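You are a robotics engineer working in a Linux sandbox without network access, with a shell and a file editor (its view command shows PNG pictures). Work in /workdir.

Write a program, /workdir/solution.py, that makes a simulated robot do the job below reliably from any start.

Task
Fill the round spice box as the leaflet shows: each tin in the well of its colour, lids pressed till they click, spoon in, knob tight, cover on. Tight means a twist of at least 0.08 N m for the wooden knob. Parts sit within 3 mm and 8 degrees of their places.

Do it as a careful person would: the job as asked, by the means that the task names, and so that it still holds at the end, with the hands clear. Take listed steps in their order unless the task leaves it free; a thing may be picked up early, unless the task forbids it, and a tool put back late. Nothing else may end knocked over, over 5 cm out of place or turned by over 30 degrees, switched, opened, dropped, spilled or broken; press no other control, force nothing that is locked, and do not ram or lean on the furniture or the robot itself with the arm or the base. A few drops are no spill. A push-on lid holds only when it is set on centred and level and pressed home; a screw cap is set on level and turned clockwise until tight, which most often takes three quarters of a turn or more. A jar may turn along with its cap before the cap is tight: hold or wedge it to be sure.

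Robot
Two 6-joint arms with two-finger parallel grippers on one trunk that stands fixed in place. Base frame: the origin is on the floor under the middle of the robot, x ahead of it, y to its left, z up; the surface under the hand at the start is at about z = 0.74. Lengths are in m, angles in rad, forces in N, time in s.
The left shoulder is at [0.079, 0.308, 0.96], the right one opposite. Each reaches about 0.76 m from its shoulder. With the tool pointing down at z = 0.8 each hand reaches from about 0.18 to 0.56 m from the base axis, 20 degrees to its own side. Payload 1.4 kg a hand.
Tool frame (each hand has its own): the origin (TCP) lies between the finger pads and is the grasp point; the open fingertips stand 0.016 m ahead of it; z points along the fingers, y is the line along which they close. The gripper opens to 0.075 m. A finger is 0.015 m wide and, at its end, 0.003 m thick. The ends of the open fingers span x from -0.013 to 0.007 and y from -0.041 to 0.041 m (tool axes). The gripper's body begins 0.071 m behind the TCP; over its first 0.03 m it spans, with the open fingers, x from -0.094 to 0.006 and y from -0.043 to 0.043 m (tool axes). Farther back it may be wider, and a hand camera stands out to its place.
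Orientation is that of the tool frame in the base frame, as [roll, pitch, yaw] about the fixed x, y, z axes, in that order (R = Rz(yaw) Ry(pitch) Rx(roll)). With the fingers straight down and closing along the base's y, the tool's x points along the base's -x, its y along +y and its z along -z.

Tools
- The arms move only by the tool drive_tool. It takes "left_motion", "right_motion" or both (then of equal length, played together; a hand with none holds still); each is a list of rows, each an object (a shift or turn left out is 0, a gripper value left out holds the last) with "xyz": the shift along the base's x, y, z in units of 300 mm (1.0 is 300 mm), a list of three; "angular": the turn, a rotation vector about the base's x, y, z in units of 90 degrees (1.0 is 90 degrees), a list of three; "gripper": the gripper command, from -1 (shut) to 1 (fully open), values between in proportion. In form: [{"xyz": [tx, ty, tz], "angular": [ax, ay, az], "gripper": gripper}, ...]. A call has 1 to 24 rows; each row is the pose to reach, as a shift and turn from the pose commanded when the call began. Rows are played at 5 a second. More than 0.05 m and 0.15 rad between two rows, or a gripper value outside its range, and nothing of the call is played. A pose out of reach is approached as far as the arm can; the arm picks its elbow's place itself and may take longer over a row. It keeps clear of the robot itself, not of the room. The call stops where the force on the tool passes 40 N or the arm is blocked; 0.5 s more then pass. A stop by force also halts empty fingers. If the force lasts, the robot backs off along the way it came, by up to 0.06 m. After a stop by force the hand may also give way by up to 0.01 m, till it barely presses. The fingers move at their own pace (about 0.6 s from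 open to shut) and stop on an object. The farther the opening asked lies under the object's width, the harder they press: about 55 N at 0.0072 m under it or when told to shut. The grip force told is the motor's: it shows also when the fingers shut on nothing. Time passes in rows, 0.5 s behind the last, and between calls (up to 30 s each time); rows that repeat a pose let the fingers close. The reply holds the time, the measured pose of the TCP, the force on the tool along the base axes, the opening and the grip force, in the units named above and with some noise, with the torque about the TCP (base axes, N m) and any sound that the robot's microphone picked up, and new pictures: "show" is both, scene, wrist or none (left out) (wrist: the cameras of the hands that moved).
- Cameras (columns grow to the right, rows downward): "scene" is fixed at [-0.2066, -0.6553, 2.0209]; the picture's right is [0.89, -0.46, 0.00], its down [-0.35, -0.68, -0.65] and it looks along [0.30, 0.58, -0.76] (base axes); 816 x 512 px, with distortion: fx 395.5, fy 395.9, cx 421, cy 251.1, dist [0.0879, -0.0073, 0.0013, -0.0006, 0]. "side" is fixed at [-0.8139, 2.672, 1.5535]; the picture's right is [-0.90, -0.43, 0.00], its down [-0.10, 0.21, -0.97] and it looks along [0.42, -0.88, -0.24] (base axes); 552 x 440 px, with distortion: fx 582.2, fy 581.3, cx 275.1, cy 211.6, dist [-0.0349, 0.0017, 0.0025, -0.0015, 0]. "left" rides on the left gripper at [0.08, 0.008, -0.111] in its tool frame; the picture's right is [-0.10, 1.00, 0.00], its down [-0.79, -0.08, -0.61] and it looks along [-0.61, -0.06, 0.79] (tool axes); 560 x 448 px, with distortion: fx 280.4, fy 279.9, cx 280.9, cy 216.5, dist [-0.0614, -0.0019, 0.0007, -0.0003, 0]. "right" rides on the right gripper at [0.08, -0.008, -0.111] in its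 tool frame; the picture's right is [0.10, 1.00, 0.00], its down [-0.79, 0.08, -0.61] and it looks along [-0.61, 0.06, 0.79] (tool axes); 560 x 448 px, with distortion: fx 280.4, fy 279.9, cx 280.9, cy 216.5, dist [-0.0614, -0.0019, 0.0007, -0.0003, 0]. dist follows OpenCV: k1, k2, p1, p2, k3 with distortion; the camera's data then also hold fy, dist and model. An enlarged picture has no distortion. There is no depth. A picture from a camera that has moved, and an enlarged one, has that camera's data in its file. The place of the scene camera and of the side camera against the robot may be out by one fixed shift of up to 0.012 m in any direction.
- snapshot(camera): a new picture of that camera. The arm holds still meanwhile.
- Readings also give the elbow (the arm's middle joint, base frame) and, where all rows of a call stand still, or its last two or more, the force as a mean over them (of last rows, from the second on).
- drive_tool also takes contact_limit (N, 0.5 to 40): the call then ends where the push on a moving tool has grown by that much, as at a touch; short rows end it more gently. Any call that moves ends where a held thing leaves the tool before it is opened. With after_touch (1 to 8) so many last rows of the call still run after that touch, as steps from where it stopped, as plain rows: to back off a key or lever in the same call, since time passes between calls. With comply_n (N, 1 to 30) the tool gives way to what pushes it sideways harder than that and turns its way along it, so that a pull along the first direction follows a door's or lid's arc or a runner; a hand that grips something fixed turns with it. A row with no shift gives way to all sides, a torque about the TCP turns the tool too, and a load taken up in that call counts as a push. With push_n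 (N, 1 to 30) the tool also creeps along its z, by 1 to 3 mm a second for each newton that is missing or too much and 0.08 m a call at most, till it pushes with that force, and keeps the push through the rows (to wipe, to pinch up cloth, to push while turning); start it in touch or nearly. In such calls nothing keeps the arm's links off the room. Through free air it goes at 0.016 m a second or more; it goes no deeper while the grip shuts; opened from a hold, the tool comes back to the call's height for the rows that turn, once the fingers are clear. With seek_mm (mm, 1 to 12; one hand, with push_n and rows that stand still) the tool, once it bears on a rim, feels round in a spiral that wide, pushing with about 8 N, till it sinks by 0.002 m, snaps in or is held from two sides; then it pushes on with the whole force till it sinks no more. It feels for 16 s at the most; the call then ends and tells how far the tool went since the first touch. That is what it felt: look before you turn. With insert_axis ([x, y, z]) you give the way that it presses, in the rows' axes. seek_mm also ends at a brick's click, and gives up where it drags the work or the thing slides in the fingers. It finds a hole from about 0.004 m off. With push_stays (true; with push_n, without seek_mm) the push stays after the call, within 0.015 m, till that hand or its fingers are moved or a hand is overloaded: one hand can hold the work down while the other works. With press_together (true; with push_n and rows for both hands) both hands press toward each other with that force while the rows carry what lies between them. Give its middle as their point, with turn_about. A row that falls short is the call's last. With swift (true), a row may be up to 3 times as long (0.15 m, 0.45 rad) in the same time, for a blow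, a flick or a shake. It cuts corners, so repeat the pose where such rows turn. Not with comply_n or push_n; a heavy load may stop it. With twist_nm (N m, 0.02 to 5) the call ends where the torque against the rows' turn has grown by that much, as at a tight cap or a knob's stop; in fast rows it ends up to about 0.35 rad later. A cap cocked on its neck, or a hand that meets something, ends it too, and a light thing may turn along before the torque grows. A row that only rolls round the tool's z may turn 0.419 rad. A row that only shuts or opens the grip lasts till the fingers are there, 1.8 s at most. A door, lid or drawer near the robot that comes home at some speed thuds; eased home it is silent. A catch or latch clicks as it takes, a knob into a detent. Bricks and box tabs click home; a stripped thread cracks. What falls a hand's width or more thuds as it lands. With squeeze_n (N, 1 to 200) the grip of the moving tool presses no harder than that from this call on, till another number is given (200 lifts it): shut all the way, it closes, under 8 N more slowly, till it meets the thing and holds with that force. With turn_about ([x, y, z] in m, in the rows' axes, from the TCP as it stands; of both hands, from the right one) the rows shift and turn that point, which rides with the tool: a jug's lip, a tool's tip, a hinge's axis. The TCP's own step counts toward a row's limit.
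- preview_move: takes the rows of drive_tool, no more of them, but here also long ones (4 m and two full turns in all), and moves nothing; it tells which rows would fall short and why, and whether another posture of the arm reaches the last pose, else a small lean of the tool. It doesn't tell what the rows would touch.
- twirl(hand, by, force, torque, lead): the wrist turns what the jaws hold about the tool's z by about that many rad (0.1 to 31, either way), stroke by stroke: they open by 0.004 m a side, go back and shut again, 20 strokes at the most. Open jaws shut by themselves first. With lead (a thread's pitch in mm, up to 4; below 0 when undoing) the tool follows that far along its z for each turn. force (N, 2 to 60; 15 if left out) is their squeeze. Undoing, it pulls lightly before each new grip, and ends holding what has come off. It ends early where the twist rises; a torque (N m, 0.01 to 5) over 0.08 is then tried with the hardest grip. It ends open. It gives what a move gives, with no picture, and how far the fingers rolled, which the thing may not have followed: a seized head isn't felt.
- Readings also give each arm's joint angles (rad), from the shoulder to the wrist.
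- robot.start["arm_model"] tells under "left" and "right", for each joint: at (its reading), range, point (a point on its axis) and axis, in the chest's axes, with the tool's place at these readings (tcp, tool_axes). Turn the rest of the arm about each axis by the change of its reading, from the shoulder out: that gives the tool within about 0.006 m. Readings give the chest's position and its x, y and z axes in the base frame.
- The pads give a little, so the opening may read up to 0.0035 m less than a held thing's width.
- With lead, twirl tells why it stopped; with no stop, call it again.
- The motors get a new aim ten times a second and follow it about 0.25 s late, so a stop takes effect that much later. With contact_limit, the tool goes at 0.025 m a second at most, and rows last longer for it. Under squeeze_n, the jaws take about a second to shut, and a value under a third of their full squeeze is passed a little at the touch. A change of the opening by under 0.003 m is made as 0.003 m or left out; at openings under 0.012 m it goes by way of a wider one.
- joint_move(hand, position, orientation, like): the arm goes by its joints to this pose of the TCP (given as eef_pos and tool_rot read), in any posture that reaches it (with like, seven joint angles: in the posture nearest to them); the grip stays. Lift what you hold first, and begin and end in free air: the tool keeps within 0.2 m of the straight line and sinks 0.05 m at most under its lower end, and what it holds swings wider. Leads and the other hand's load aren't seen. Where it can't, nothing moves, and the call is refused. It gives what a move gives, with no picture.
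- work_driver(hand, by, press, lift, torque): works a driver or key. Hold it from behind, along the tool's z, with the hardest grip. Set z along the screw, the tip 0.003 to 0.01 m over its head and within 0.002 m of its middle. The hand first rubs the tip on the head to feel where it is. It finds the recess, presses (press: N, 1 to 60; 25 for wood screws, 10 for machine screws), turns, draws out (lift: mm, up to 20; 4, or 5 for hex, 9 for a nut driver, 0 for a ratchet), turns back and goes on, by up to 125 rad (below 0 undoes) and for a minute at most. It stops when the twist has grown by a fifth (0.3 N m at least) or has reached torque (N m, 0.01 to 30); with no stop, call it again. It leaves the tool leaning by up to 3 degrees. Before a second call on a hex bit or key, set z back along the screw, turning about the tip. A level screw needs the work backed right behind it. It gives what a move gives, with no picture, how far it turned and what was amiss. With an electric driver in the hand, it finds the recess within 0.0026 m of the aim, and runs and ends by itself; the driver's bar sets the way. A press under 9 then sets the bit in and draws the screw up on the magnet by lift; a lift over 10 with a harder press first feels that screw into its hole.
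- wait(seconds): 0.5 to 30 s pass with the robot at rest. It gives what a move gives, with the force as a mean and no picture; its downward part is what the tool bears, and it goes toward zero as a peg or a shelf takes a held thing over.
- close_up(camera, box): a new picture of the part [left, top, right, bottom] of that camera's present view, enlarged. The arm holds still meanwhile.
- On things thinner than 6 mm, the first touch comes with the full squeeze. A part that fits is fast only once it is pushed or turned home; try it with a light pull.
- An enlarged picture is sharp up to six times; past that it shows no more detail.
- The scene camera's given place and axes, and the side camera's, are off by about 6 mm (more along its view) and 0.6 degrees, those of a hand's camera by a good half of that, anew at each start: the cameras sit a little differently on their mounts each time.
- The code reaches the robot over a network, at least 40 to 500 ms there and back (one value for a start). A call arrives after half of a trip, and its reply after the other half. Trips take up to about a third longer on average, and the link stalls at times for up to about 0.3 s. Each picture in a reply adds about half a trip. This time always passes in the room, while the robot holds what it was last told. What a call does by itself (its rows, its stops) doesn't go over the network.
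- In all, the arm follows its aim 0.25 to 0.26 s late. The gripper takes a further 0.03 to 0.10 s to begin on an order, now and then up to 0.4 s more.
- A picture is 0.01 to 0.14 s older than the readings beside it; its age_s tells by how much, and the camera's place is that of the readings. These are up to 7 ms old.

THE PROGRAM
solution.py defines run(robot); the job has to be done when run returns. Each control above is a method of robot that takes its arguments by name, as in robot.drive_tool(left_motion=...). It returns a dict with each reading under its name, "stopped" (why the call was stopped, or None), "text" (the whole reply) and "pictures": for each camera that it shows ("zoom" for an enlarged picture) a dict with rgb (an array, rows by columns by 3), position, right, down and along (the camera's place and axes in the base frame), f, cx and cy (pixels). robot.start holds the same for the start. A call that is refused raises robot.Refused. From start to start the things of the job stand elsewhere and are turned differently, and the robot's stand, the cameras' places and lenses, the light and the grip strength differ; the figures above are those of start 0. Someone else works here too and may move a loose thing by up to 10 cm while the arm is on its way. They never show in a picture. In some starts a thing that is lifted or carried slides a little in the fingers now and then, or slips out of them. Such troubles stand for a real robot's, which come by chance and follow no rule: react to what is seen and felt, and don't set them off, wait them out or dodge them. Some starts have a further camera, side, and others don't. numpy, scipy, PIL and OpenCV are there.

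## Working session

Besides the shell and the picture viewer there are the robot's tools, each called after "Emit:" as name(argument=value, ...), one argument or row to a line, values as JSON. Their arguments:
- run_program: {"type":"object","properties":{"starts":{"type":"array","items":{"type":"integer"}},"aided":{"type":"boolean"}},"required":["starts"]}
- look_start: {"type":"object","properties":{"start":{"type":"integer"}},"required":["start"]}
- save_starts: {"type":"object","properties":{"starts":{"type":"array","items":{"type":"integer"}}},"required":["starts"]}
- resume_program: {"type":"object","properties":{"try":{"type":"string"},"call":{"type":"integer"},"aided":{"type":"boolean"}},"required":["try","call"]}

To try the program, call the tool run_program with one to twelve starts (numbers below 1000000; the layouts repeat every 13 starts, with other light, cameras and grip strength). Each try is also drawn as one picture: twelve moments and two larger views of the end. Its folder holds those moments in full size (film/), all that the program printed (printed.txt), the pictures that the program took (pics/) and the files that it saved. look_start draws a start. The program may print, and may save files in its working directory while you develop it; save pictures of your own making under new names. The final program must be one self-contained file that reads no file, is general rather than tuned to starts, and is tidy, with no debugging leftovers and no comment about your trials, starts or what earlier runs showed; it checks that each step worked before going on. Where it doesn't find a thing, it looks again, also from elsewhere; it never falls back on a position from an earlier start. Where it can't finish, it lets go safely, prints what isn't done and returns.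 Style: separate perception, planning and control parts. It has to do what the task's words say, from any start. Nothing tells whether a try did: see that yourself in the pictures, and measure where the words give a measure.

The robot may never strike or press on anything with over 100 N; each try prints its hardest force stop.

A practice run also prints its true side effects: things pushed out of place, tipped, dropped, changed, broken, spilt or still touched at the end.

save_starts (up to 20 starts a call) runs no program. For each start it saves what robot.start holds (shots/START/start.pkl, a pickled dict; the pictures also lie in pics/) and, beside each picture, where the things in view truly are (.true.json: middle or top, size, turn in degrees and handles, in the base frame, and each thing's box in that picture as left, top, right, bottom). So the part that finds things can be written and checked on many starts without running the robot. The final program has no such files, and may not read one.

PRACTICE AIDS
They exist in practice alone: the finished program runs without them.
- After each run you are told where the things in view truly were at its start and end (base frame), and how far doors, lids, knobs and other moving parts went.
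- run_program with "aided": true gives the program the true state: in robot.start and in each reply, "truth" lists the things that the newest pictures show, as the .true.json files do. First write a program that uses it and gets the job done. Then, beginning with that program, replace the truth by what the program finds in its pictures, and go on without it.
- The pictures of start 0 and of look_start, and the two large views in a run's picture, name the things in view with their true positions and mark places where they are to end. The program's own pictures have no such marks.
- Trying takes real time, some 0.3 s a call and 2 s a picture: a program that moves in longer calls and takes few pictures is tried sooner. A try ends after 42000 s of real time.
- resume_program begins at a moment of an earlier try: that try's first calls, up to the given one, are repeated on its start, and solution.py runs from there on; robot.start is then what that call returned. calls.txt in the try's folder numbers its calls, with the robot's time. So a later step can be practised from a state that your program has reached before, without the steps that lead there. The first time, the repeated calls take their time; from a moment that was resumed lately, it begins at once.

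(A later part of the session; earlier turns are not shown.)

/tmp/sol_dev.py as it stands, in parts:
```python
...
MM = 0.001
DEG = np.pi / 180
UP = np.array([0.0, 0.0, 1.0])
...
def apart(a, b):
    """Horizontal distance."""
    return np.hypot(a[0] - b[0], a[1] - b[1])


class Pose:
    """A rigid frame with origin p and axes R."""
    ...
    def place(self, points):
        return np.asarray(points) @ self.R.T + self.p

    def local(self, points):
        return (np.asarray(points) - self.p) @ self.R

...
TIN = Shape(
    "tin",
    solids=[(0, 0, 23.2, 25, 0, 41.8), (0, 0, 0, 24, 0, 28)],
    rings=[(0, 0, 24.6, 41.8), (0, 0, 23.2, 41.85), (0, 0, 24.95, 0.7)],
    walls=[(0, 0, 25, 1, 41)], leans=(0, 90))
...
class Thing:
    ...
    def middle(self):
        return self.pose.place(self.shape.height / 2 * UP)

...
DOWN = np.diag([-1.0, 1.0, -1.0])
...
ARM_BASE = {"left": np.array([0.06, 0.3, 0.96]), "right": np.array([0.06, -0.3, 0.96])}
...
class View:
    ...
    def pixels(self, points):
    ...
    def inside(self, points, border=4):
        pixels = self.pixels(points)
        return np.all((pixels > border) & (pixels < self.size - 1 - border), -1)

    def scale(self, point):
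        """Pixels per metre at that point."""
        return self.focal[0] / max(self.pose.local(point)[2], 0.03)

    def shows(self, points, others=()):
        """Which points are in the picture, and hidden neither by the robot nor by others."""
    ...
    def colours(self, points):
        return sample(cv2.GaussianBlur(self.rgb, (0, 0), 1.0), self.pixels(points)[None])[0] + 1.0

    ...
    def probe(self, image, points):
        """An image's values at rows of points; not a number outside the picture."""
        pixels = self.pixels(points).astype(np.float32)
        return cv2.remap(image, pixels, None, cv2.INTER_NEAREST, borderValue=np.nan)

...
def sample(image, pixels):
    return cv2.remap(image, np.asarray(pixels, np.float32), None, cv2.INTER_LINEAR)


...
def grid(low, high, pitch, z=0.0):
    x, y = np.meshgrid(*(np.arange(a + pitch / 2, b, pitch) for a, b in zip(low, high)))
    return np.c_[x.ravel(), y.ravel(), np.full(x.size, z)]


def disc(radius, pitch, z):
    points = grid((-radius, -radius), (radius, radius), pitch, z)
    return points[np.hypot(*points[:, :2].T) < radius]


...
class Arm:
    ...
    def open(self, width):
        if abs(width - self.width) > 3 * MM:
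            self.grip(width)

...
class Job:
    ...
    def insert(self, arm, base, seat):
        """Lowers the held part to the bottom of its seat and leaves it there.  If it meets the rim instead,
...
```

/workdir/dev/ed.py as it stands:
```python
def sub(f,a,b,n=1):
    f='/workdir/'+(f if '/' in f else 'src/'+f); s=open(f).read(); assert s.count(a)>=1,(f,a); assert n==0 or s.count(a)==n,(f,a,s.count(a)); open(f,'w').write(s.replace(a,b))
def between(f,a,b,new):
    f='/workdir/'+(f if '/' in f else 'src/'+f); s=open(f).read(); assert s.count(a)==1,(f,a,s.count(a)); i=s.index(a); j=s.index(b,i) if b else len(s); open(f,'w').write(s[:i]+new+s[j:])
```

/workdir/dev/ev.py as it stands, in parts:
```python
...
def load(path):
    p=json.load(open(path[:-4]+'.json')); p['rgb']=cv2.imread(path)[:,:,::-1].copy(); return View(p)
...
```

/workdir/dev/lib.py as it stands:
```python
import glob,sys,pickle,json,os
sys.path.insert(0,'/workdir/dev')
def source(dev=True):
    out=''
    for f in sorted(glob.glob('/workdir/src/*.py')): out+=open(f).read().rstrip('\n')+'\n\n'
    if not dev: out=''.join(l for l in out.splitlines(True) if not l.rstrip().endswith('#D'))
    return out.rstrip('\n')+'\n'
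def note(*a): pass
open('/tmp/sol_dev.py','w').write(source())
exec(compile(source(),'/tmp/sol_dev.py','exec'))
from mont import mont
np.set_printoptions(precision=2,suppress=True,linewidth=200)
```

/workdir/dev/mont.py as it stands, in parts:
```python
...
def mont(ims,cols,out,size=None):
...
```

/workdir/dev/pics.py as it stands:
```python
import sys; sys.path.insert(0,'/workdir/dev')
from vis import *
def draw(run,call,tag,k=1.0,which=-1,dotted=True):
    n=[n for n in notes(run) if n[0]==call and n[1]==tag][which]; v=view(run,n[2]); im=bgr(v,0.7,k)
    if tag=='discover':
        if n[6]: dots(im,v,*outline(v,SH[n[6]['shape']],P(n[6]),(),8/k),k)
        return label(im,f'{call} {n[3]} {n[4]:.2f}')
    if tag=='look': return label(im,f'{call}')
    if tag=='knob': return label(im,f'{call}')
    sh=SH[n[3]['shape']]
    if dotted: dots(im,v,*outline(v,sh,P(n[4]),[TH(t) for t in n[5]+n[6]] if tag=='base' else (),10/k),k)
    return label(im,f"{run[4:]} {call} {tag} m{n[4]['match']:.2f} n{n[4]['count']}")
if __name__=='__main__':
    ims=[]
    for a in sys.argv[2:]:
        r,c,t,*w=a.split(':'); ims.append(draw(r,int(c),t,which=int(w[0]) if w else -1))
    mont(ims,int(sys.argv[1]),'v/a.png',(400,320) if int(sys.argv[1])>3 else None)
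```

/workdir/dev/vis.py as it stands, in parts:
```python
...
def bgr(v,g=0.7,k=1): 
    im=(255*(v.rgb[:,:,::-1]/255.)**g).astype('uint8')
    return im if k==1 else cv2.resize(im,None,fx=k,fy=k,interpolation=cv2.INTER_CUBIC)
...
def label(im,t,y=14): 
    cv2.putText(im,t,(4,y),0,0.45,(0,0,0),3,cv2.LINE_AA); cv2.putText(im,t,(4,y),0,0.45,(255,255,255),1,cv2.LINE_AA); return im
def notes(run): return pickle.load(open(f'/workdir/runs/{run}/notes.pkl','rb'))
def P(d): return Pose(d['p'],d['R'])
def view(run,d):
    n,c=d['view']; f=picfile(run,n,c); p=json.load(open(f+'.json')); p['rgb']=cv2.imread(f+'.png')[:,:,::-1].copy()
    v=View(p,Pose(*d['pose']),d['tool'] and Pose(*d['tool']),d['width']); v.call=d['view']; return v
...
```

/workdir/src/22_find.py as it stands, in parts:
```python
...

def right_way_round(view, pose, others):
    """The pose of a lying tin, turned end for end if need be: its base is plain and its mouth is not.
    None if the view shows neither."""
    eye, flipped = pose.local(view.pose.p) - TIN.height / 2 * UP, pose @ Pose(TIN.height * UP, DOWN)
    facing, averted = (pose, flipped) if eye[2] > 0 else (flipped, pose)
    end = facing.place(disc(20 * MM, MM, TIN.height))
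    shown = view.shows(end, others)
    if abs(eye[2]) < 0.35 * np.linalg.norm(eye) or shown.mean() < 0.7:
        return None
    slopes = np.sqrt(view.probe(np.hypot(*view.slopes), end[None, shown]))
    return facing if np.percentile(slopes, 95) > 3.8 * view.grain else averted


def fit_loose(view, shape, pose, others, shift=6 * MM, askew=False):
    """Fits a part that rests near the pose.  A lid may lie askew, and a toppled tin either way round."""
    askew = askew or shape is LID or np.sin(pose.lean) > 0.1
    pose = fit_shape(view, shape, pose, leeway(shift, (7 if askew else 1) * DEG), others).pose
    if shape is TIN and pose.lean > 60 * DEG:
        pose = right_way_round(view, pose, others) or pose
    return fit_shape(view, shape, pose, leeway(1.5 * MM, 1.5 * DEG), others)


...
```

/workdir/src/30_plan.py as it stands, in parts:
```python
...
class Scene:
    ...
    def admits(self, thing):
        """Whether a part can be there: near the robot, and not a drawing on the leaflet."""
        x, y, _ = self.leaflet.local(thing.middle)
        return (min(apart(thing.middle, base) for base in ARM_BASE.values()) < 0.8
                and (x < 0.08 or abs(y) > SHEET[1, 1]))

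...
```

```bash
cd /workdir && python - <<'E'
import sys; sys.path.insert(0,'/workdir/dev')
from log import *
for r,lo,hi in (('039_start2',80,600),('039_start4',235,925),('039_start5',135,1351),('039_start19',280,750)):
    print(r)
    for n in notes(r):
        if not lo<n[0]<hi: continue
        if n[1]=='discover' and n[6]: print(' ',n[0],'found',n[3],'%.2f'%n[4],n[6]['shape'],n[6]['p']/MM,'lean %.0f'%(P(n[6]).lean/DEG),n[6]['colour'])
        if n[1]=='trouble': print(' ',n[0],n[2])
E
```

```text
039_start2
  84 found lid 0.48 tin [559.9 159.7 744.3] lean 0 [42. 72. 32.]
  96 TEST drop of turmeric row 7 call 96
  105 found tin 1.02 tin [600.9 286.  767.2] lean 90 [197. 138.  23.]
  170 TEST drop of mint row 8 call 170
  178 found tin 0.82 tin [530.3  35.  739.5] lean 0 [27. 56. 23.]
  203 TEST drop of salt row 6 call 203
  211 found tin 0.74 tin [590.8 334.4 741.7] lean 0 [147.  124.5 101. ]
  253 TEST drop of cumin row 5 call 253
  261 found tin 0.89 tin [476.5 462.  737.5] lean 1 [180.  77.  16.]
  262 found tin 0.65 lid [479.3 168.  738.4] lean 1 None
  296 TEST drop of chili row 8 call 296
  304 found tin 0.55 lid [352.6  -8.8 737.1] lean 0 None
  305 found tin 0.52 lid [ 355.3 -118.1  736.9] lean 0 None
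  306 found tin 0.71 tin [488.3  76.1 762.4] lean 91 [195.  52.  40.]
  307 found knob 0.43 lid [352.6  -8.5 737.5] lean 0 None
  313 no room for the right hand with the chili
  323 no room for the left hand with the chili
  331 no room for the right hand with the chili
  344 TEST drop of mustard row 6 call 344
  357 found tin 0.47 tin [639.7 186.  741.4] lean 0 [41.  59.5 86. ]
  363 found tin 0.47 lid [ 354.3 -122.7  739.4] lean 0 None
  375 found tin 0.59 lid [475.1 159.7 738.3] lean 1 None
  378 found tin 0.47 tin [625.1 188.6 741.3] lean 2 [47. 66. 98.]
  419 found tin 0.50 tin [ 562.5 -142.3  753.5] lean 2 [122. 113. 103.]
  420 found tin 0.46 tin [532.8 -92.9 746. ] lean 1 [105.  67.   3.]
  430 found tin 0.49 lid [483.  159.2 746.2] lean 0 None
  431 found tin 0.69 tin [117.3 618.4 748.6] lean 21 [55. 47. 40.]
  439 the mustard is not where it was
  453 found tin 0.44 lid [378.1 338.8 739.8] lean 1 None
  465 found tin 0.52 tin [632.5 184.  733. ] lean 1 [48.5 59.5 88. ]
  481 found tin 0.54 tin [526.2 -85.5 754.6] lean 1 [154. 100.   2.]
  533 found tin 0.58 lid [ 355.2 -122.7  739.6] lean 0 None
  534 found tin 0.65 tin [ 126.2 -603.3  749. ] lean 21 [27. 22. 20.]
  543 the mustard is not where it was
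  552 found tin 0.38 lid [ 378.  -512.9  745. ] lean 18 None
  559 found tin 0.45 lid [ 379.  -514.4  745.2] lean 18 None
  567 found tin 0.90 tin [628.4 257.6 743.6] lean 3 [41. 35. 35.]
  578 the mustard is not where it was
  589 TEST drop of coriander row 4 call 589
  598 found tin 0.84 tin [677.2 168.9 747. ] lean 11 [50.  64.  93.5]
  599 found tin 0.47 lid [ 355.7 -122.1  738.8] lean 0 None
039_start4
  244 TEST drop of chili row 7 call 244
  252 found tin 0.62 lid [270.5 -18.2 737.6] lean 0 None
  253 found tin 0.57 lid [559.3 386.6 742.5] lean 0 None
  255 found tin 0.50 lid [649.1 443.9 737.9] lean 0 None
  256 found tin 0.49 lid [ 258.8 -162.9  744.7] lean 0 None
  279 found tin 0.47 tin [427.  552.8 738.6] lean 1 [39. 44. 59.]
  286 found tin 0.51 lid [557.4 388.8 739.5] lean 1 None
  287 found tin 0.50 lid [646.3 446.2 736. ] lean 1 None
  289 found tin 0.56 lid [557.  389.  739.9] lean 1 None
  291 found tin 0.50 tin [427.4 554.8 739. ] lean 1 [39. 52. 71.]
  311 found tin 0.63 lid [ 416.8 -524.8  736.9] lean 1 None
  312 found tin 0.39 spoon holder [ 417.8 -382.   740.9] lean 1 None
  350 found tin 0.51 lid [559.  388.5 739.1] lean 1 None
  366 found tin 0.51 tin [438.6   9.  747.8] lean 1 [117.5  73.5   2. ]
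  370 found tin 0.58 lid [649.8 444.3 738.8] lean 1 None
  382 found tin 0.50 lid [557.  386.8 739.2] lean 1 None
  383 found tin 0.41 tin [427.2 553.2 738.8] lean 1 [47. 58. 84.]
  389 found tin 0.40 lid [557.1 386.8 739.2] lean 1 None
  404 found tin 0.54 lid [ 418.1 -522.   735.5] lean 1 None
  425 found tin 0.41 lid [247.3 317.6 745.9] lean 7 None
  428 found tin 0.56 tin [486.5 335.4 733.2] lean 2 [29. 24. 22.]
  429 found tin 0.51 tin [480.8 -21.2 755.4] lean 2 [111.   95.5  85. ]
  438 found tin 0.46 lid [649.9 444.1 738.5] lean 1 None
  440 found tin 0.49 lid [560.7 386.9 741.6] lean 1 None
  446 found tin 0.45 lid [649.2 447.3 737.7] lean 1 None
  452 found tin 0.39 tin [428.8 554.4 740.9] lean 1 [51. 64. 87.]
  455 found tin 0.41 lid [ 261.3 -166.8  749.4] lean 0 None
  458 found tin 0.59 tin [430.7  12.6 755.2] lean 2 [104.  66.   2.]
  467 found tin 0.52 lid [ 263.5 -166.6  748.1] lean 0 None
  477 found tin 0.47 lid [557.2 388.3 738.2] lean 1 None
  478 found tin 0.39 lid [646.3 445.6 734.8] lean 1 None
  480 found tin 0.47 tin [427.2 554.4 738.8] lean 2 [48. 64. 89.]
  487 no chili is to be seen
  494 found tin 0.46 lid [ 416.9 -526.3  735.2] lean 1 None
  500 found tin 0.58 tin [485.8 330.1 734.7] lean 2 [37. 28. 22.]
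  553 found tin 0.47 tin [426.9 555.2 739. ] lean 2 [51. 69. 91.]
  560 found tin 0.50 lid [556.9 387.4 738.6] lean 1 None
  561 found tin 0.48 lid [645.1 444.8 735.2] lean 1 None
  565 found tin 0.48 lid [557.1 387.4 738.6] lean 1 None
  570 found tin 0.56 lid [558.8 387.2 739.9] lean 1 None
  573 found tin 0.52 tin [429.  553.8 739.1] lean 1 [44.5 56.  73.5]
  578 found tin 0.42 lid [558.4 387.2 740.2] lean 1 None
  599 found tin 0.56 tin [487.8 335.1 732.5] lean 3 [21. 16. 16.]
  606 found tin 0.39 lid [247.1 314.  742.6] lean 7 None
  609 found tin 0.78 tin [150.1 593.9 750.7] lean 21 [58. 47. 40.]
  611 found tin 0.52 tin [480.4 -28.2 754.2] lean 2 [116. 102.  90.]
  632 found tin 0.55 tin [437.    9.2 747.4] lean 1 [116.  70.   2.]
  647 found tin 0.76 tin [472.9 316.2 741.1] lean 1 [22. 17. 16.]
  648 found tin 0.64 lid [649.7 444.4 739.7] lean 1 None
  659 found tin 0.51 lid [648.8 446.5 738.9] lean 1 None
  660 found tin 0.50 lid [560.2 389.  741.6] lean 1 None
  672 found tin 0.41 lid [247.8 317.9 745.9] lean 7 None
  676 found tin 0.53 tin [480.4 -21.6 755.7] lean 2 [119. 102.  91.]
  688 no chili is to be seen
  707 found tin 0.55 lid [556.6 386.6 739.8] lean 1 None
  708 found tin 0.41 tin [426.9 552.6 738.5] lean 1 [49.  60.  85.5]
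  709 found tin 0.39 tin [469.9 315.4 738.6] lean 1 [44.5 35.5 24. ]
  712 found tin 0.53 tin [426.8 552.6 738.6] lean 1 [47. 57. 82.]
  714 found tin 0.43 lid [556.7 386.5 739.5] lean 1 None
  719 found tin 0.40 lid [646.  442.4 736. ] lean 1 None
  724 found tin 0.43 tin [427.3 551.9 739.2] lean 1 [52. 65. 90.]
  736 found tin 0.50 tin [485.5 330.6 734.1] lean 2 [43.5 33.5 26.5]
  768 found tin 0.54 lid [650.5 443.4 739.8] lean 0 None
  779 found tin 0.50 lid [558.2 389.2 738.6] lean 1 None
  783 found tin 0.47 tin [427.9 555.2 739.2] lean 2 [51. 65. 89.]
  795 found tin 0.58 tin [487.4 333.3 733.6] lean 2 [36. 26. 23.]
  809 found tin 0.53 lid [ 417.  -524.3  736.1] lean 1 None
  824 found tin 0.51 lid [ 260.8 -166.9  748. ] lean 0 None
  829 found tin 0.56 tin [432.   14.8 754.4] lean 2 [118.  72.   2.]
  834 found tin 0.51 lid [558.3 388.  739.4] lean 1 None
  835 found tin 0.48 lid [647.2 445.3 736.3] lean 1 None
  836 found tin 0.63 lid [553.7 388.9 743.9] lean 2 None
  840 found tin 0.47 tin [428.5 554.5 739.1] lean 1 [48. 62. 81.]
  860 found tin 0.40 lid [249.4 318.7 744.7] lean 7 None
  861 found tin 0.55 tin [485.8 332.  734.2] lean 2 [38. 29. 23.]
  875 found tin 0.57 lid [650.4 443.5 739.5] lean 0 None
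  886 found tin 0.64 lid [650.6 445.6 741.5] lean 1 None
  908 no chili is to be seen
  921 TEST drop of mustard row 8 call 921
039_start5
  145 TEST drop of mint row 8 call 145
  156 found tin 0.49 tin [535.2 340.4 735.6] lean 2 [172.5  81.5  17. ]
  160 found tin 0.59 tin [445.1 328.8 741.8] lean 0 [32.5 29.  23. ]
  162 found tin 0.55 tin [525.8 333.9 741.1] lean 1 [160.  71.  13.]
  164 found tin 0.53 tin [362.3 407.  742.6] lean 0 [106.   30.   15.5]
  199 found tin 0.62 lid [288.5 318.4 745. ] lean 0 None
  200 found tin 0.44 lid [459.7 244.8 744.8] lean 0 None
  221 found tin 0.77 lid [391.2 576.3 739.8] lean 1 None
  222 found tin 0.62 lid [453.7 245.7 736.9] lean 1 None
  223 found tin 0.39 tin [440.7 328.1 737. ] lean 2 [51. 41. 27.]
  225 found tin 0.66 tin [440.5 328.3 737.2] lean 2 [47. 37. 24.]
  229 found tin 0.46 lid [453.7 245.6 736.7] lean 1 None
  234 found tin 0.46 lid [569.8 487.  738.6] lean 6 None
  239 found tin 0.55 lid [456.3 246.4 738.6] lean 1 None
  240 found tin 0.45 lid [569.8 485.1 740.5] lean 6 None
  244 found tin 0.53 tin [477.8 520.2 742.4] lean 2 [159. 131.  98.]
  248 found spoon holder 0.46 lid [456.2 246.5 738.7] lean 1 None
  293 found tin 0.55 tin [443.4 330.6 742.5] lean 0 [28. 22. 15.]
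  314 found tin 0.68 lid [456.6 249.  738.4] lean 1 None
  315 found tin 0.51 lid [569.3 488.1 739.8] lean 6 None
  319 found tin 0.63 tin [360.4 410.1 740.8] lean 2 [152.  33.  21.]
  325 found spoon holder 0.45 lid [456.7 248.9 738.1] lean 1 None
  328 found tin 0.45 lid [569.3 490.2 738.5] lean 6 None
  343 found tin 0.48 tin [448.1  46.1 756.7] lean 2 [117.  73.   2.]
  385 found tin 0.57 lid [288.9 318.8 744.8] lean 0 None
  386 found tin 0.39 lid [460.2 245.  744.2] lean 0 None
  387 found tin 0.59 tin [445.9 329.7 743.3] lean 0 [33.5 26.  16.5]
  397 no mint is to be seen
  404 found tin 0.39 lid [567.5 488.2 736.7] lean 6 None
  477 found tin 0.65 lid [389.9 577.3 738.9] lean 2 None
  478 found tin 0.45 lid [566.3 485.6 736.3] lean 6 None
  479 found tin 0.41 tin [439.6 329.1 736.9] lean 2 [51.  41.  27.5]
  485 found tin 0.48 tin [520.2 333.5 735.1] lean 1 [162.  75.  20.]
  519 found tin 0.57 lid [289.  318.8 745.3] lean 0 None
  520 found tin 0.59 tin [445.9 329.4 744.6] lean 0 [32. 24. 14.]
  525 found tin 0.49 tin [223.  188.3 740.9] lean 0 [31. 41. 60.]
  544 found tin 0.61 lid [396.8 577.8 741.7] lean 1 None
  546 found tin 0.64 tin [446.2 329.9 741.6] lean 1 [32.5 27.  25.5]
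  547 found tin 0.61 tin [483.8 521.8 741.1] lean 1 [147. 131. 108.]
  555 found tin 0.49 lid [458.8 246.3 741. ] lean 1 None
  556 found tin 0.71 tin [444.8 329.3 741.1] lean 1 [24.5 19.  17. ]
  557 found tin 0.55 tin [361.8 407.8 743.1] lean 1 [107.  15.   7.]
  560 found tin 0.51 tin [482.2 521.  740.8] lean 1 [137.5 121.  102. ]
  561 found tin 0.50 tin [523.1 334.  743. ] lean 1 [130.5  55.    6. ]
  605 found tin 0.52 tin [160.4 442.4 735.1] lean 21 [45. 15.  4.]
  627 no mint is to be seen
  632 found tin 0.98 tin [526.5 335.8 741.1] lean 1 [124.  53.   5.]
  652 found tin 0.51 tin [447.7  45.6 756.8] lean 2 [119.  75.   2.]
  659 found tin 0.46 lid [568.9 487.8 739. ] lean 6 None
  661 found tin 0.45 tin [477.6 522.7 740.2] lean 2 [167. 145. 115.]
  665 found tin 0.67 lid [454.5 247.6 738.1] lean 1 None
  667 found tin 0.62 tin [358.  408.5 741.3] lean 2 [155.  34.  20.]
  671 found tin 0.46 lid [454.5 247.5 738. ] lean 1 None
  699 found tin 0.58 lid [288.5 318.8 745.1] lean 0 None
  700 found tin 0.58 tin [445.6 329.7 743.7] lean 0 [32.  25.5 15. ]
  704 found tin 0.49 tin [222.4 188.5 740.7] lean 0 [34.  45.  64.5]
  716 found tin 0.43 lid [569.7 487.7 739.3] lean 6 None
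  719 found tin 0.48 tin [480.6 523.7 738.1] lean 2 [165. 143. 111.]
  725 found tin 0.58 lid [457.9 247.1 739.6] lean 1 None
  726 found tin 0.48 lid [570.8 486.1 741.3] lean 6 None
  730 found tin 0.71 tin [360.1 408.3 743.4] lean 2 [158.   40.   29.5]
  731 found tin 0.67 tin [443.9 329.9 740. ] lean 1 [36.5 31.  27. ]
  757 found tin 0.57 tin [451.9  32.  753.5] lean 2 [160.5 107.    4. ]
  766 found tin 0.61 lid [287.9 319.6 745.9] lean 0 None
  767 found tin 0.43 lid [459.1 245.7 745.6] lean 0 None
  800 found tin 0.48 lid [568.6 487.2 738.8] lean 6 None
  801 found tin 0.40 tin [479.  523.2 738.6] lean 1 [172.  145.  114.5]
  802 found tin 0.39 tin [441.9 330.3 738.2] lean 1 [55.  44.  28.5]
  806 found tin 0.55 tin [359.1 409.1 741.1] lean 2 [113.5  17.5   8.5]
  807 found tin 0.48 tin [479.4 523.3 738. ] lean 1 [181. 153. 121.]
  837 found tin 0.43 tin [479.9 521.2 742.9] lean 1 [165.5 137.5 105. ]
  848 found tin 0.41 tin [480.4 520.8 743.3] lean 2 [184.5 164.  147. ]
  860 found tin 0.57 tin [165.6 412.2 747.3] lean 28 [58. 24.  8.]
  863 found tin 0.52 tin [445.8 329.4 741.7] lean 0 [41. 33. 25.]
  869 found tin 0.91 tin [524.4 335.8 743.5] lean 0 [162.  76.  17.]
  870 found tin 0.60 lid [287.1 319.4 744.8] lean 0 None
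  871 found tin 0.43 lid [458.5 245.8 744.3] lean 0 None
  876 found tin 0.52 tin [444.  330.5 743.6] lean 0 [30. 24. 14.]
  886 no mint is to be seen
  896 TEST drop of salt row 7 call 896
  904 found tin 0.74 tin [531.5 428.9 743.5] lean 0 [140.5 122.  101. ]
  907 found tin 0.63 tin [527.7 331.7 742.4] lean 0 [128.   58.   10.5]
  911 found tin 0.48 tin [527.6 331.8 742.5] lean 0 [121.  55.  11.]
  940 TEST drop of cumin row 8 call 940
  948 found tin 0.84 tin [519.7 221.5 747.3] lean 8 [125.  58.   7.]
  951 found tin 0.40 lid [396.3 578.3 743.4] lean 1 None
  955 found tin 0.58 tin [519.6 221.5 747.4] lean 8 [131.  62.   8.]
  957 found tin 0.53 tin [364.4 409.  744.9] lean 1 [93. 17.  7.]
  987 TEST drop of chili row 7 call 987
  995 found tin 0.83 tin [408.1 364.4 742.1] lean 1 [95. 18. 10.]
  996 found tin 0.54 lid [393.5 578.7 741.9] lean 1 None
  997 found tin 0.51 lid [247.6  63.7 737.1] lean 1 None
  1032 TEST drop of mustard row 6 call 1032
  1040 found tin 1.05 tin [447.6 373.2 741.1] lean 1 [19. 14. 10.]
  1041 found tin 0.54 lid [393.1 578.2 740.9] lean 1 None
  1043 found tin 0.40 lid [247.   62.9 737.1] lean 1 None
  1046 found tin 0.56 tin [472.8 102.2 741.3] lean 1 [104.  46.   5.]
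  1081 the right arm stopped: out of reach
  1096 TEST drop of coriander row 5 call 1096
  1104 found tin 1.03 tin [330.7 109.3 739.9] lean 0 [40.5 48.5 61. ]
  1114 found tin 0.56 tin [479.1   4.3 757.2] lean 2 [128.  112.5  91.5]
  1149 found tin 0.51 tin [465.5  98.8 755.2] lean 2 [109.  49.   6.]
  1158 found tin 0.64 tin [398.6  40.1 747.9] lean 2 [42. 54. 73.]
  1174 found tin 0.56 tin [452.4  51.9 747.2] lean 2 [126.  80.   2.]
  1181 found tin 0.51 lid [394.7 579.  740.9] lean 1 None
  1195 found tin 0.46 tin [464.7 104.8 754.1] lean 2 [115.  51.   6.]
  1203 found tin 0.55 tin [485.8  11.5 752.6] lean 3 [137. 121.  97.]
  1214 found tin 0.63 lid [247.3  57.8 739.1] lean 0 None
  1216 found tin 0.53 tin [478.5  -8.8 753.9] lean 2 [113.  99.  82.]
  1221 found tin 0.47 lid [247.3  57.8 739. ] lean 0 None
  1226 found tin 0.45 tin [444.4  36.3 753.4] lean 2 [99. 61.  2.]
  1233 found tin 0.52 tin [488.7  -0.5 748.3] lean 1 [73. 58. 42.]
  1236 found tin 0.46 tin [453.1  43.  750.2] lean 2 [90. 57.  2.]
  1239 found tin 0.57 lid [286.3 319.2 744.8] lean 0 None
  1244 found tin 0.52 tin [481.1  -4.5 755.5] lean 2 [97.5 85.5 72. ]
  1260 found tin 0.45 tin [472.  110.4 750.2] lean 3 [118.  51.   6.]
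  1275 found tin 0.56 lid [456.3 247.8 739.9] lean 1 None
  1276 found tin 0.55 lid [391.7 578.2 740.9] lean 1 None
  1278 found tin 0.41 lid [568.1 487.1 740. ] lean 6 None
  1281 found tin 0.49 tin [458.7 154.7 749.9] lean 40 [43.5 74.  29. ]
  1289 the fingers did not close on the mint
  1299 the fingers did not close on the mint
  1306 the mint is not where it was
  1319 found tin 0.50 tin [480.8 159.7 762. ] lean 71 [42. 73. 29.]
039_start19
  288 TEST drop of cumin row 7 call 288
  297 found tin 0.58 tin [565.2 128.3 743.7] lean 0 [44. 59. 77.]
  300 found tin 0.56 tin [564.6 128.5 744.1] lean 0 [44. 59. 75.]
  304 found lid 0.80 tin [565.  128.4 743.8] lean 0 [47. 62. 82.]
  308 found tin 0.54 lid [307.1  46.7 737.5] lean 0 None
  311 found tin 0.86 tin [564.7 130.4 742.4] lean 0 [40. 54. 76.]
  313 found tin 0.56 tin [554.3 137.4 753.2] lean 2 [48.5 67.  86. ]
  318 found lid 0.73 tin [564.5 130.6 742.6] lean 0 [38. 47. 69.]
  322 found tin 0.68 lid [358.7 153.  741.3] lean 1 None
  330 found tin 0.59 tin [562.7 129.1 740.1] lean 1 [36. 49. 65.]
  333 found tin 0.53 tin [550.9 138.8 750.8] lean 2 [38.  52.  65.5]
  339 found lid 0.66 tin [562.6 129.1 740.1] lean 1 [32. 44. 59.]
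  347 found tin 0.38 lid [ 344.  -200.9  732.3] lean 2 None
  363 found tin 0.61 lid [395.8 230.7 741.3] lean 1 None
  369 found tin 0.43 lid [395.7 230.8 741.4] lean 1 None
  380 found tin 0.66 tin [571.4 122.  733.4] lean 1 [29. 41. 65.]
  390 found lid 0.79 tin [564.  129.5 741.7] lean 1 [41. 52. 70.]
  393 found tin 0.50 lid [ 290.7 -417.2  749.7] lean 0 None
  394 found tin 0.44 lid [ 352.9 -195.9  740.3] lean 0 None
  403 found tin 0.50 lid [ 352.2 -194.4  740.5] lean 0 None
  404 found tin 0.68 tin [579.7 127.5 730.3] lean 1 [32. 46. 74.]
  408 found tin 0.60 tin [ 118.  -607.9  750.2] lean 20 [21. 17. 15.]
  414 found tin 0.98 tin [475.7 228.8 740.3] lean 1 [25. 22. 18.]
  421 found tin 0.58 tin [447.3 -29.9 754.7] lean 2 [111.5  72.    2. ]
  457 found tin 0.39 lid [ 342.5 -200.1  731.4] lean 2 None
  468 found tin 0.44 lid [429.8 386.2 740.9] lean 5 None
  503 found lid 0.58 tin [564.1 125.9 736.9] lean 1 [ 50.  76. 117.]
  506 found tin 0.44 lid [398.5 232.2 748.1] lean 1 None
  507 found tin 0.84 tin [582.  398.9 771.9] lean 90 [194.  94.  38.]
  552 the right arm stopped: out of reach
  563 TEST drop of chili row 7 call 563
  571 found tin 0.62 tin [334.   84.3 743.1] lean 15 [89. 17.  8.]
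  572 found tin 0.48 lid [307.5  40.2 736.9] lean 0 None
  603 TEST drop of mustard row 7 call 603
  611 found tin 0.49 lid [ 353.5 -193.2  739.4] lean 0 None
  613 found tin 0.66 tin [565.5 129.8 743.6] lean 0 [34.5 40.  52. ]
  615 found tin 0.55 tin [505.7 -58.3 754.5] lean 2 [115.5 105.   92. ]
  621 found tin 0.45 lid [431.8 380.1 739.6] lean 7 None
  629 found tin 0.55 tin [445.5 -30.7 755.4] lean 2 [103.  65.   1.]
  635 found tin 0.47 lid [ 350.3 -193.3  737.9] lean 0 None
  642 found tin 0.44 lid [319.2 232.6 743. ] lean 0 None
  650 found tin 0.54 tin [450.2 -27.2 754.4] lean 1 [116.  74.   2.]
  654 found tin 0.49 lid [318.1 232.5 743.1] lean 0 None
  657 found tin 0.47 lid [ 351.7 -195.5  740.1] lean 0 None
  658 found tin 0.47 lid [ 289.3 -408.6  753.3] lean 1 None
  665 found tin 0.51 lid [ 290.3 -414.4  748.9] lean 0 None
  667 found tin 0.41 lid [ 352.4 -194.2  739.6] lean 0 None
  671 found tin 0.59 tin [458.5 -37.7 747.9] lean 1 [113.  72.   1.]
  692 found tin 0.51 lid [400.4 230.9 748.5] lean 1 None
  694 found tin 0.84 tin [468.6 148.5 772.8] lean 90 [69. 56. 46.]
  745 TEST drop of coriander row 4 call 745
```

```bash
cd /workdir && python dev/log.py 039_start2 305 335 plan,inspect,trouble;  python dev/log.py 039_start2 620 700 plan,inspect,trouble; python - <<'E'
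import sys; sys.path.insert(0,'/workdir/dev')
from log import *
for n in notes('039_start4'):
    if n[0]>925 and n[1]=='discover' and n[6] and n[6]['shape']=='tin': print(' ',n[0],'found',n[3],'%.2f'%n[4],n[6]['shape'],n[6]['p']/MM,'lean %.0f'%(P(n[6]).lean/DEG),n[6]['colour'])
E
python dev/pics.py 3 039_start2:306:discover 039_start2:313:inspect 039_start2:323:inspect
```

```text
307 plan chili [488.3  76.1 762.4] right -57 [468.4  73.7 747.5]
313 inspect chili m 0.84 n 145 d [  4.8 -39.5   4. ] lean [-88.   -8.5]
313 trouble no room for the right hand with the chili
316 plan chili [493.1  36.7 766.4] left -37 [471.8  72.9 746.5]
323 inspect chili m 0.85 n 119 d [-5.6 31.5 -3.1] lean [95.2  7.2]
323 trouble no room for the left hand with the chili
326 plan chili [487.4  68.2 763.3] right -61 [462.4  54.8 749.7]
331 inspect chili m 0.87 n 138 d [  6.2 -31.3   3.2] lean [-88.2  -9.1]
331 trouble no room for the right hand with the chili
334 plan mustard [554.  244.8 740.2] left 22 None
624 plan chili [493.6  36.8 766.5] left -38 [471.9  73.  746.7]
627 inspect chili m 0.81 n 125 d [-5.4 37.7 -2.9] lean [93.1 14.3]
627 trouble no room for the left hand with the chili
630 plan chili [488.2  74.6 763.5] right -60 [460.9  53.4 749.1]
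636 inspect chili m 0.89 n 145 d [  3.9 -39.8   3.5] lean [-88.6  -7.8]
636 trouble no room for the right hand with the chili
639 plan chili [492.2  34.8 767.1] left -38 [471.9  73.1 746.8]
644 inspect chili m 0.98 n 122 d [-5.2 35.9 -3.6] lean [89.5  8.4]
644 trouble no room for the left hand with the chili
647 plan chili [487.   70.7 763.5] right -56 [463.5  53.9 747.3]
652 inspect chili m 0.85 n 142 d [  5.7 -35.5   2.8] lean [-88.4  -8.3]
652 trouble no room for the right hand with the chili
  930 found tin 0.60 tin [444.4 159.9 736.7] lean 1 [26.5 15.5 11. ]
  934 found tin 0.66 tin [545.3 104.4 760.6] lean 90 [92. 29. 18.]
  977 found tin 0.48 tin [378.5  48.9 751.1] lean 2 [41. 25. 17.]
  982 found tin 0.85 tin [479.2 433.3 746.6] lean 10 [46.  58.  80.5]
```

View /workdir/v/a.png

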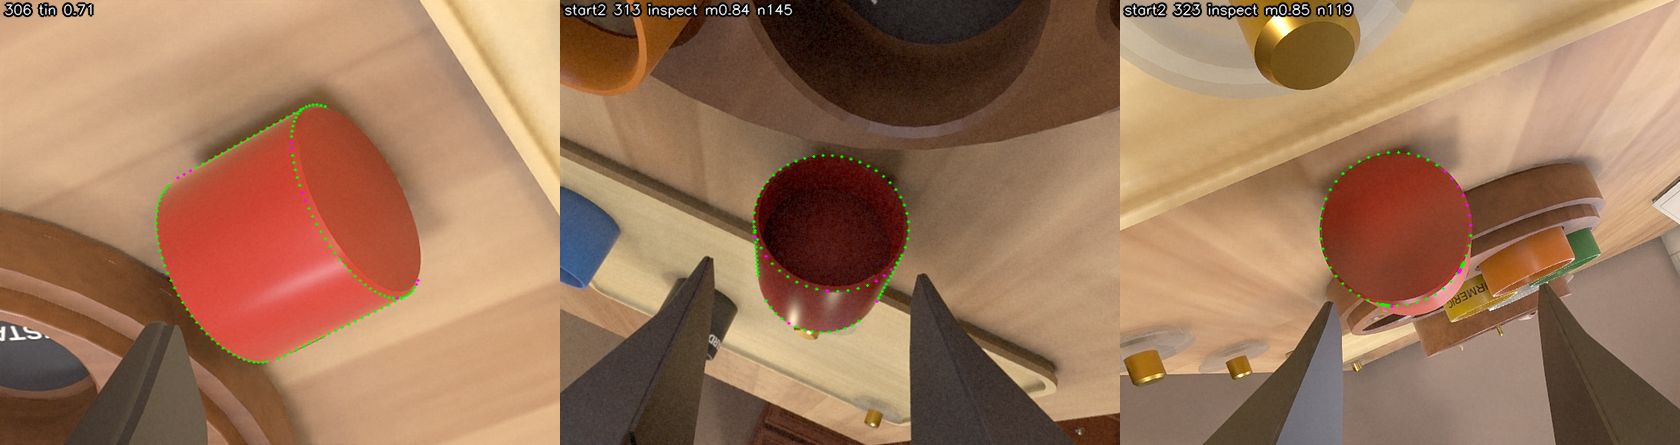

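```bash
cd /workdir && cat > dev/ends.py <<'E'
import sys; sys.path.insert(0,'/workdir/dev')
from vis import *
np.set_printoptions(precision=1,suppress=True,linewidth=220)
out=[]
for run in sorted(os.listdir('runs')):
    if run<'027' or not os.path.exists(f'runs/{run}/notes.pkl') or not glob.glob(f'runs/{run}/pics/0[1-9]*.png'): continue
    for n in notes(run):
        d=n[6] if n[1]=='discover' else dict(n[4],shape=n[3]['shape']) if n[1]=='inspect' and n[4]['match']>0.62 else None
        if d and d['shape']=='tin' and P(d).lean>60*DEG:
            try: v=view(run,n[2])
            except Exception: continue
            pose=P(d)
            eye, flipped = pose.local(v.pose.p) - TIN.height / 2 * UP, pose @ Pose(TIN.height * UP, DOWN)
            facing = pose if eye[2] > 0 else flipped
            end = facing.place(disc(20 * MM, MM, TIN.height)); shown=v.shows(end)
            if abs(eye[2]) < 0.35 * np.linalg.norm(eye) or shown.mean() < 0.7: continue
            sl=np.sqrt(v.probe(np.hypot(*v.slopes), end[None, shown]))
            g=grid((-.032,-.032),(.032,.032),0.0005,TIN.height)
            px=v.pixels(facing.place(g)).reshape(128,128,2)
            out.append(dict(run=run,call=n[0],ratio=np.percentile(sl,95)/v.grain,im=sample(bgr(v),px),tone=sample(v.tone,px),grain=v.grain,scale=v.scale(pose.p),cos=abs(eye[2])/np.linalg.norm(eye),facing=facing,view=n[2]))
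out.sort(key=lambda o:o['ratio']); pickle.dump(out,open('/tmp/ends.pkl','wb')); print(len(out))
mont([label(label(o['im'].copy(),'%d: %.1f'%(i,o['ratio'])),'%.1f'%(o['scale']/1000),124) for i,o in enumerate(out)],13,'v/a.png',None)
E
python dev/ends.py
```

```text
57
```

View /workdir/v/a.png

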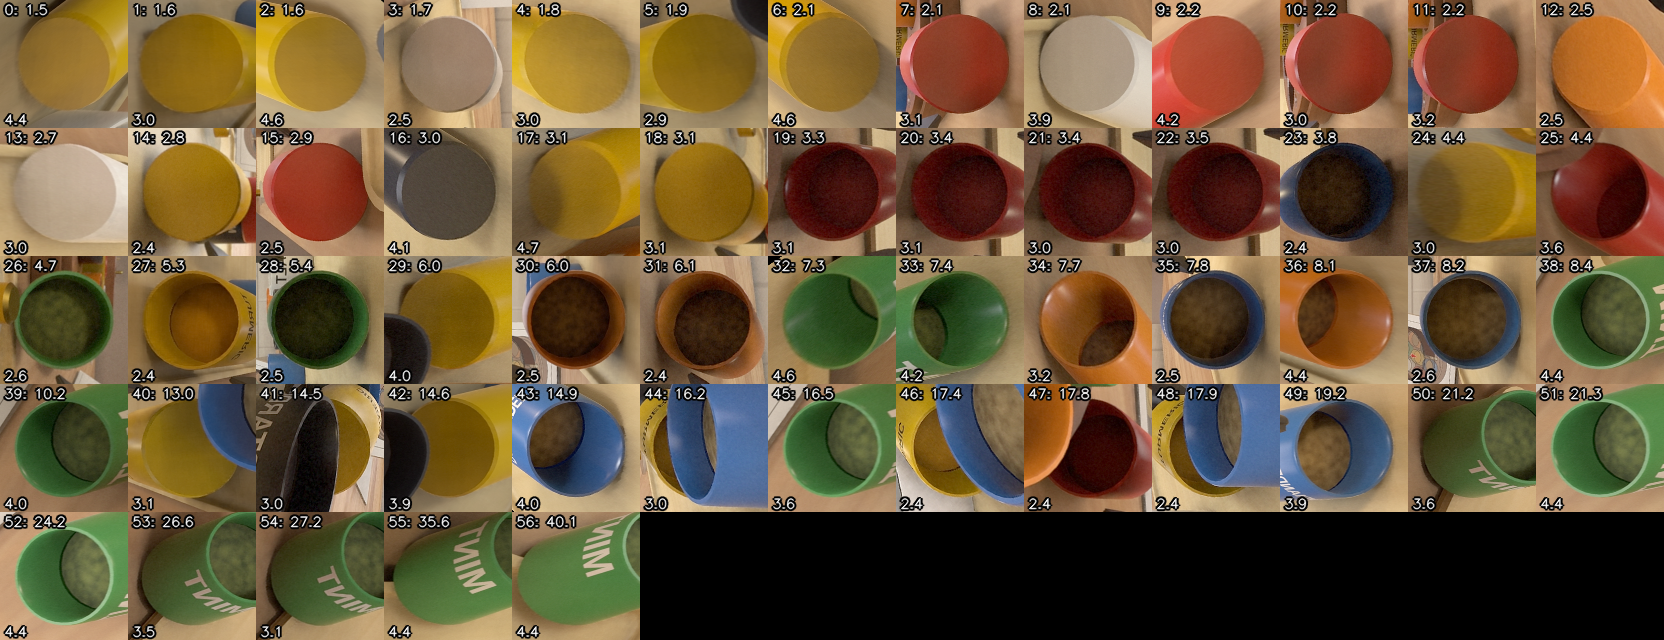

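```bash
cd /workdir && cat > /tmp/a.py <<'E'
import sys; sys.path.insert(0,'/workdir/dev')
from vis import *
np.set_printoptions(precision=1,suppress=True,linewidth=220)
O=pickle.load(open('/tmp/ends.pkl','rb'))
base=list(range(19))+[24]; mouth=[i for i in range(19,53) if i not in (24,29,40,41,42,44,46,47,48,50)]
F={}
for i,o in enumerate(O):
    if i not in base+mouth: continue
    v=view(o['run'],o['view']); f=Pose(o['facing'].p,o['facing'].R)
    d=disc(20*MM,MM,TIN.height); 
    for sg in (1,2,3):
        c=np.log(sample(cv2.GaussianBlur(v.rgb.astype('f4'),(0,0),sg),v.pixels(f.place(d))[None])[0].sum(1)+6)
        x,y=d[:,:2].T/0.02
        for deg in (1,2,3,4):
            A=np.array([x**a*y**b for a in range(deg+1) for b in range(deg+1-a)]).T
            r=c-A@np.linalg.lstsq(A,c,rcond=None)[0]
            F.setdefault((sg,deg),{})[i]=100*r.std()
for k,f in F.items(): print(k,np.sort([f[i] for i in base])[-5:],np.sort([f[i] for i in mouth])[:6])
E
python /tmp/a.py
```

```text
(1, 1) [ 6.2  6.5  6.9  8.1 10.3] [14.6 16.4 16.9 18.3 18.9 19.2]
(1, 2) [3.5 3.9 4.2 4.8 5.9] [14.  14.6 14.7 14.8 15.4 15.4]
(1, 3) [2.5 3.  3.2 4.6 5.4] [ 9.8 10.  10.3 10.4 10.8 11.1]
(1, 4) [1.9 1.9 2.3 3.4 3.8] [ 7.8  8.7  8.8  9.   9.6 10. ]
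(2, 1) [ 6.   6.4  6.8  7.5 10.1] [13.  13.6 16.  17.1 17.9 18.4]
(2, 2) [3.4 3.7 4.  4.1 5.5] [11.7 13.  13.1 13.2 13.8 13.8]
(2, 3) [2.2 2.8 3.  3.9 5. ] [7.6 7.9 8.1 8.8 9.6 9.7]
(2, 4) [1.3 1.5 1.5 2.6 3.4] [6.2 6.3 6.5 6.9 6.9 8.7]
(3, 1) [6.  6.4 6.7 6.9 9.8] [11.2 12.8 15.2 16.6 17.3 17.4]
(3, 2) [3.3 3.5 3.6 3.9 5.2] [ 9.6 11.8 12.2 12.5 12.9 13. ]
(3, 3) [2.1 2.6 2.9 3.4 4.7] [6.6 6.9 7.1 7.7 8.2 8.7]
(3, 4) [1.1 1.3 1.3 2.  3. ] [5.  5.1 5.2 5.6 6.3 7.6]
```

```bash
cd /workdir && cat > /tmp/e.py <<'E'
import sys; sys.path.insert(0,'/workdir/dev')
from ed import *
between('22_find.py','def right_way_round','def fit_loose','''def right_way_round(view, pose, others):
    """The pose of a lying tin, turned end for end if need be: its base is smoothly shaded and its mouth
    is not.  None if the view shows neither."""
    eye, flipped = pose.local(view.pose.p) - TIN.height / 2 * UP, pose @ Pose(TIN.height * UP, DOWN)
    facing, averted = (pose, flipped) if eye[2] > 0 else (flipped, pose)
    end = disc(20 * MM, MM, TIN.height)
    shown = view.shows(facing.place(end), others)
    if abs(eye[2]) < 0.35 * np.linalg.norm(eye) or shown.mean() < 0.7:
        return None
    x, y = end[shown, :2].T / TIN.radius
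    light = np.log(view.colours(facing.place(end[shown])).sum(1))
    shading = np.c_[x * x, x * y, y * y, x, y, np.ones(len(x))]
    uneven = np.abs(light - shading @ np.linalg.lstsq(shading, light, rcond=None)[0]).mean()
    note("uneven", uneven)  #D
    return facing if uneven > 0.07 else averted


''')
sub('30_plan.py','''        """Whether a part can be there: near the robot, and not a drawing on the leaflet."""
        x, y, _ = self.leaflet.local(thing.middle)
        return (min(apart(thing.middle, base) for base in ARM_BASE.values()) < 0.8
''','''        """Whether a part can be there: on the counter near the robot, and not a drawing on the leaflet."""
        x, y, _ = self.leaflet.local(thing.middle)
        return (thing.middle[0] > 0.17 and min(apart(thing.middle, base) for base in ARM_BASE.values()) < 0.8
''')
E
python /tmp/e.py; cat dev/lib.py; cat > /tmp/a.py <<'E'
import sys; sys.path.insert(0,'/workdir/dev')
from vis import *
import lib
np.set_printoptions(precision=1,suppress=True,linewidth=220)
O=pickle.load(open('/tmp/ends.pkl','rb'))
base=list(range(19))+[24]; mouth=[i for i in range(19,53) if i not in (24,29,40,41,42,44,46,47,48,50)]
U=[]; lib.note=lambda t,u: U.append(100*u)
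for g in base,mouth:
    U.clear()
    for i in g: o=O[i]; right_way_round(view(o['run'],o['view']),Pose(o['facing'].p,o['facing'].R),[])
    print(np.sort(U))
xs=sorted((round(t['middle'][0],3),round(t['middle'][1],2),t['name'],k) for k in range(13) for f in glob.glob(f'shots/{k}/pics/*.true.json')[:1] for t in json.load(open(f))['things'] if 'middle' in t and t['middle'][2]<0.8 and t['middle'][2]>0.74)
print(xs[:6])
E
python /tmp/a.py
```

```text
import glob,sys,pickle,json,os
sys.path.insert(0,'/workdir/dev')
def source(dev=True):
    out=''
    for f in sorted(glob.glob('/workdir/src/*.py')): out+=open(f).read().rstrip('\n')+'\n\n'
    if not dev: out=''.join(l for l in out.splitlines(True) if not l.rstrip().endswith('#D'))
    return out.rstrip('\n')+'\n'
def note(*a): pass
open('/tmp/sol_dev.py','w').write(source())
exec(compile(source(),'/tmp/sol_dev.py','exec'))
from mont import mont
np.set_printoptions(precision=2,suppress=True,linewidth=200)
[0.8 1.1 1.2 1.3 1.3 1.3 1.3 1.4 1.5 1.5 1.6 2.  2.  2.1 2.2 2.8 3.2 3.6 3.8 4.8]
[ 9.1 10.3 11.3 12.  12.  12.7 13.4 13.6 13.6 13.6 13.8 14.8 14.9 16.1 16.1 16.3 17.2 18.6 19.9 22.  22.3 22.6 23.8 25.9]
[]
```

```bash
cd /workdir && python - <<'E'
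import sys; sys.path.insert(0,'/workdir/dev')
from vis import *
X=[]
for run in sorted(os.listdir('runs')):
    if run<'029' or run[:3] in('030','031','039') or not os.path.exists(f'runs/{run}/notes.pkl'): continue
    for n in notes(run):
        if n[1]=='scene': X+=[(round(t['p'][0]*1000),round(t['p'][1]*1000),t['shape'],run) for t in n[2]]
print(sorted(X)[:8])
E
python dev/log.py 039_start4 244 400 look | head -0; python - <<'E'
import sys; sys.path.insert(0,'/workdir/dev')
from vis import *
ims=[]
for run,lo,hi,p in (('039_start4',244,487,(545,115,765)),('039_start5',145,397,(468,157,765))):
    p=np.array(p)*MM; k=0
    for n in notes(run):
        if lo<n[0]<hi and n[1]=='look':
            v=view(run,n[2])
            if v.shows(p[None])[0] and v.inside(p,20) and k<8:
                k+=1; c=v.pixels(p); im=cv2.getRectSubPix(bgr(v),(140,140),tuple(c)); ims.append(label(cv2.resize(im,(200,200)),f'{run[-1]} {n[0]}'))
mont(ims,8,'v/a.png',None)
E
```

```text
[(182, 297, 'lid', '034_start157'), (183, 299, 'lid', '029_start131'), (183, 299, 'lid', '032_start144'), (187, -219, 'lid', '038_start192'), (188, -220, 'lid', '033_start153'), (188, -219, 'lid', '036_start10'), (188, -218, 'lid', '037_start10'), (189, -221, 'lid', '035_start179')]
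```

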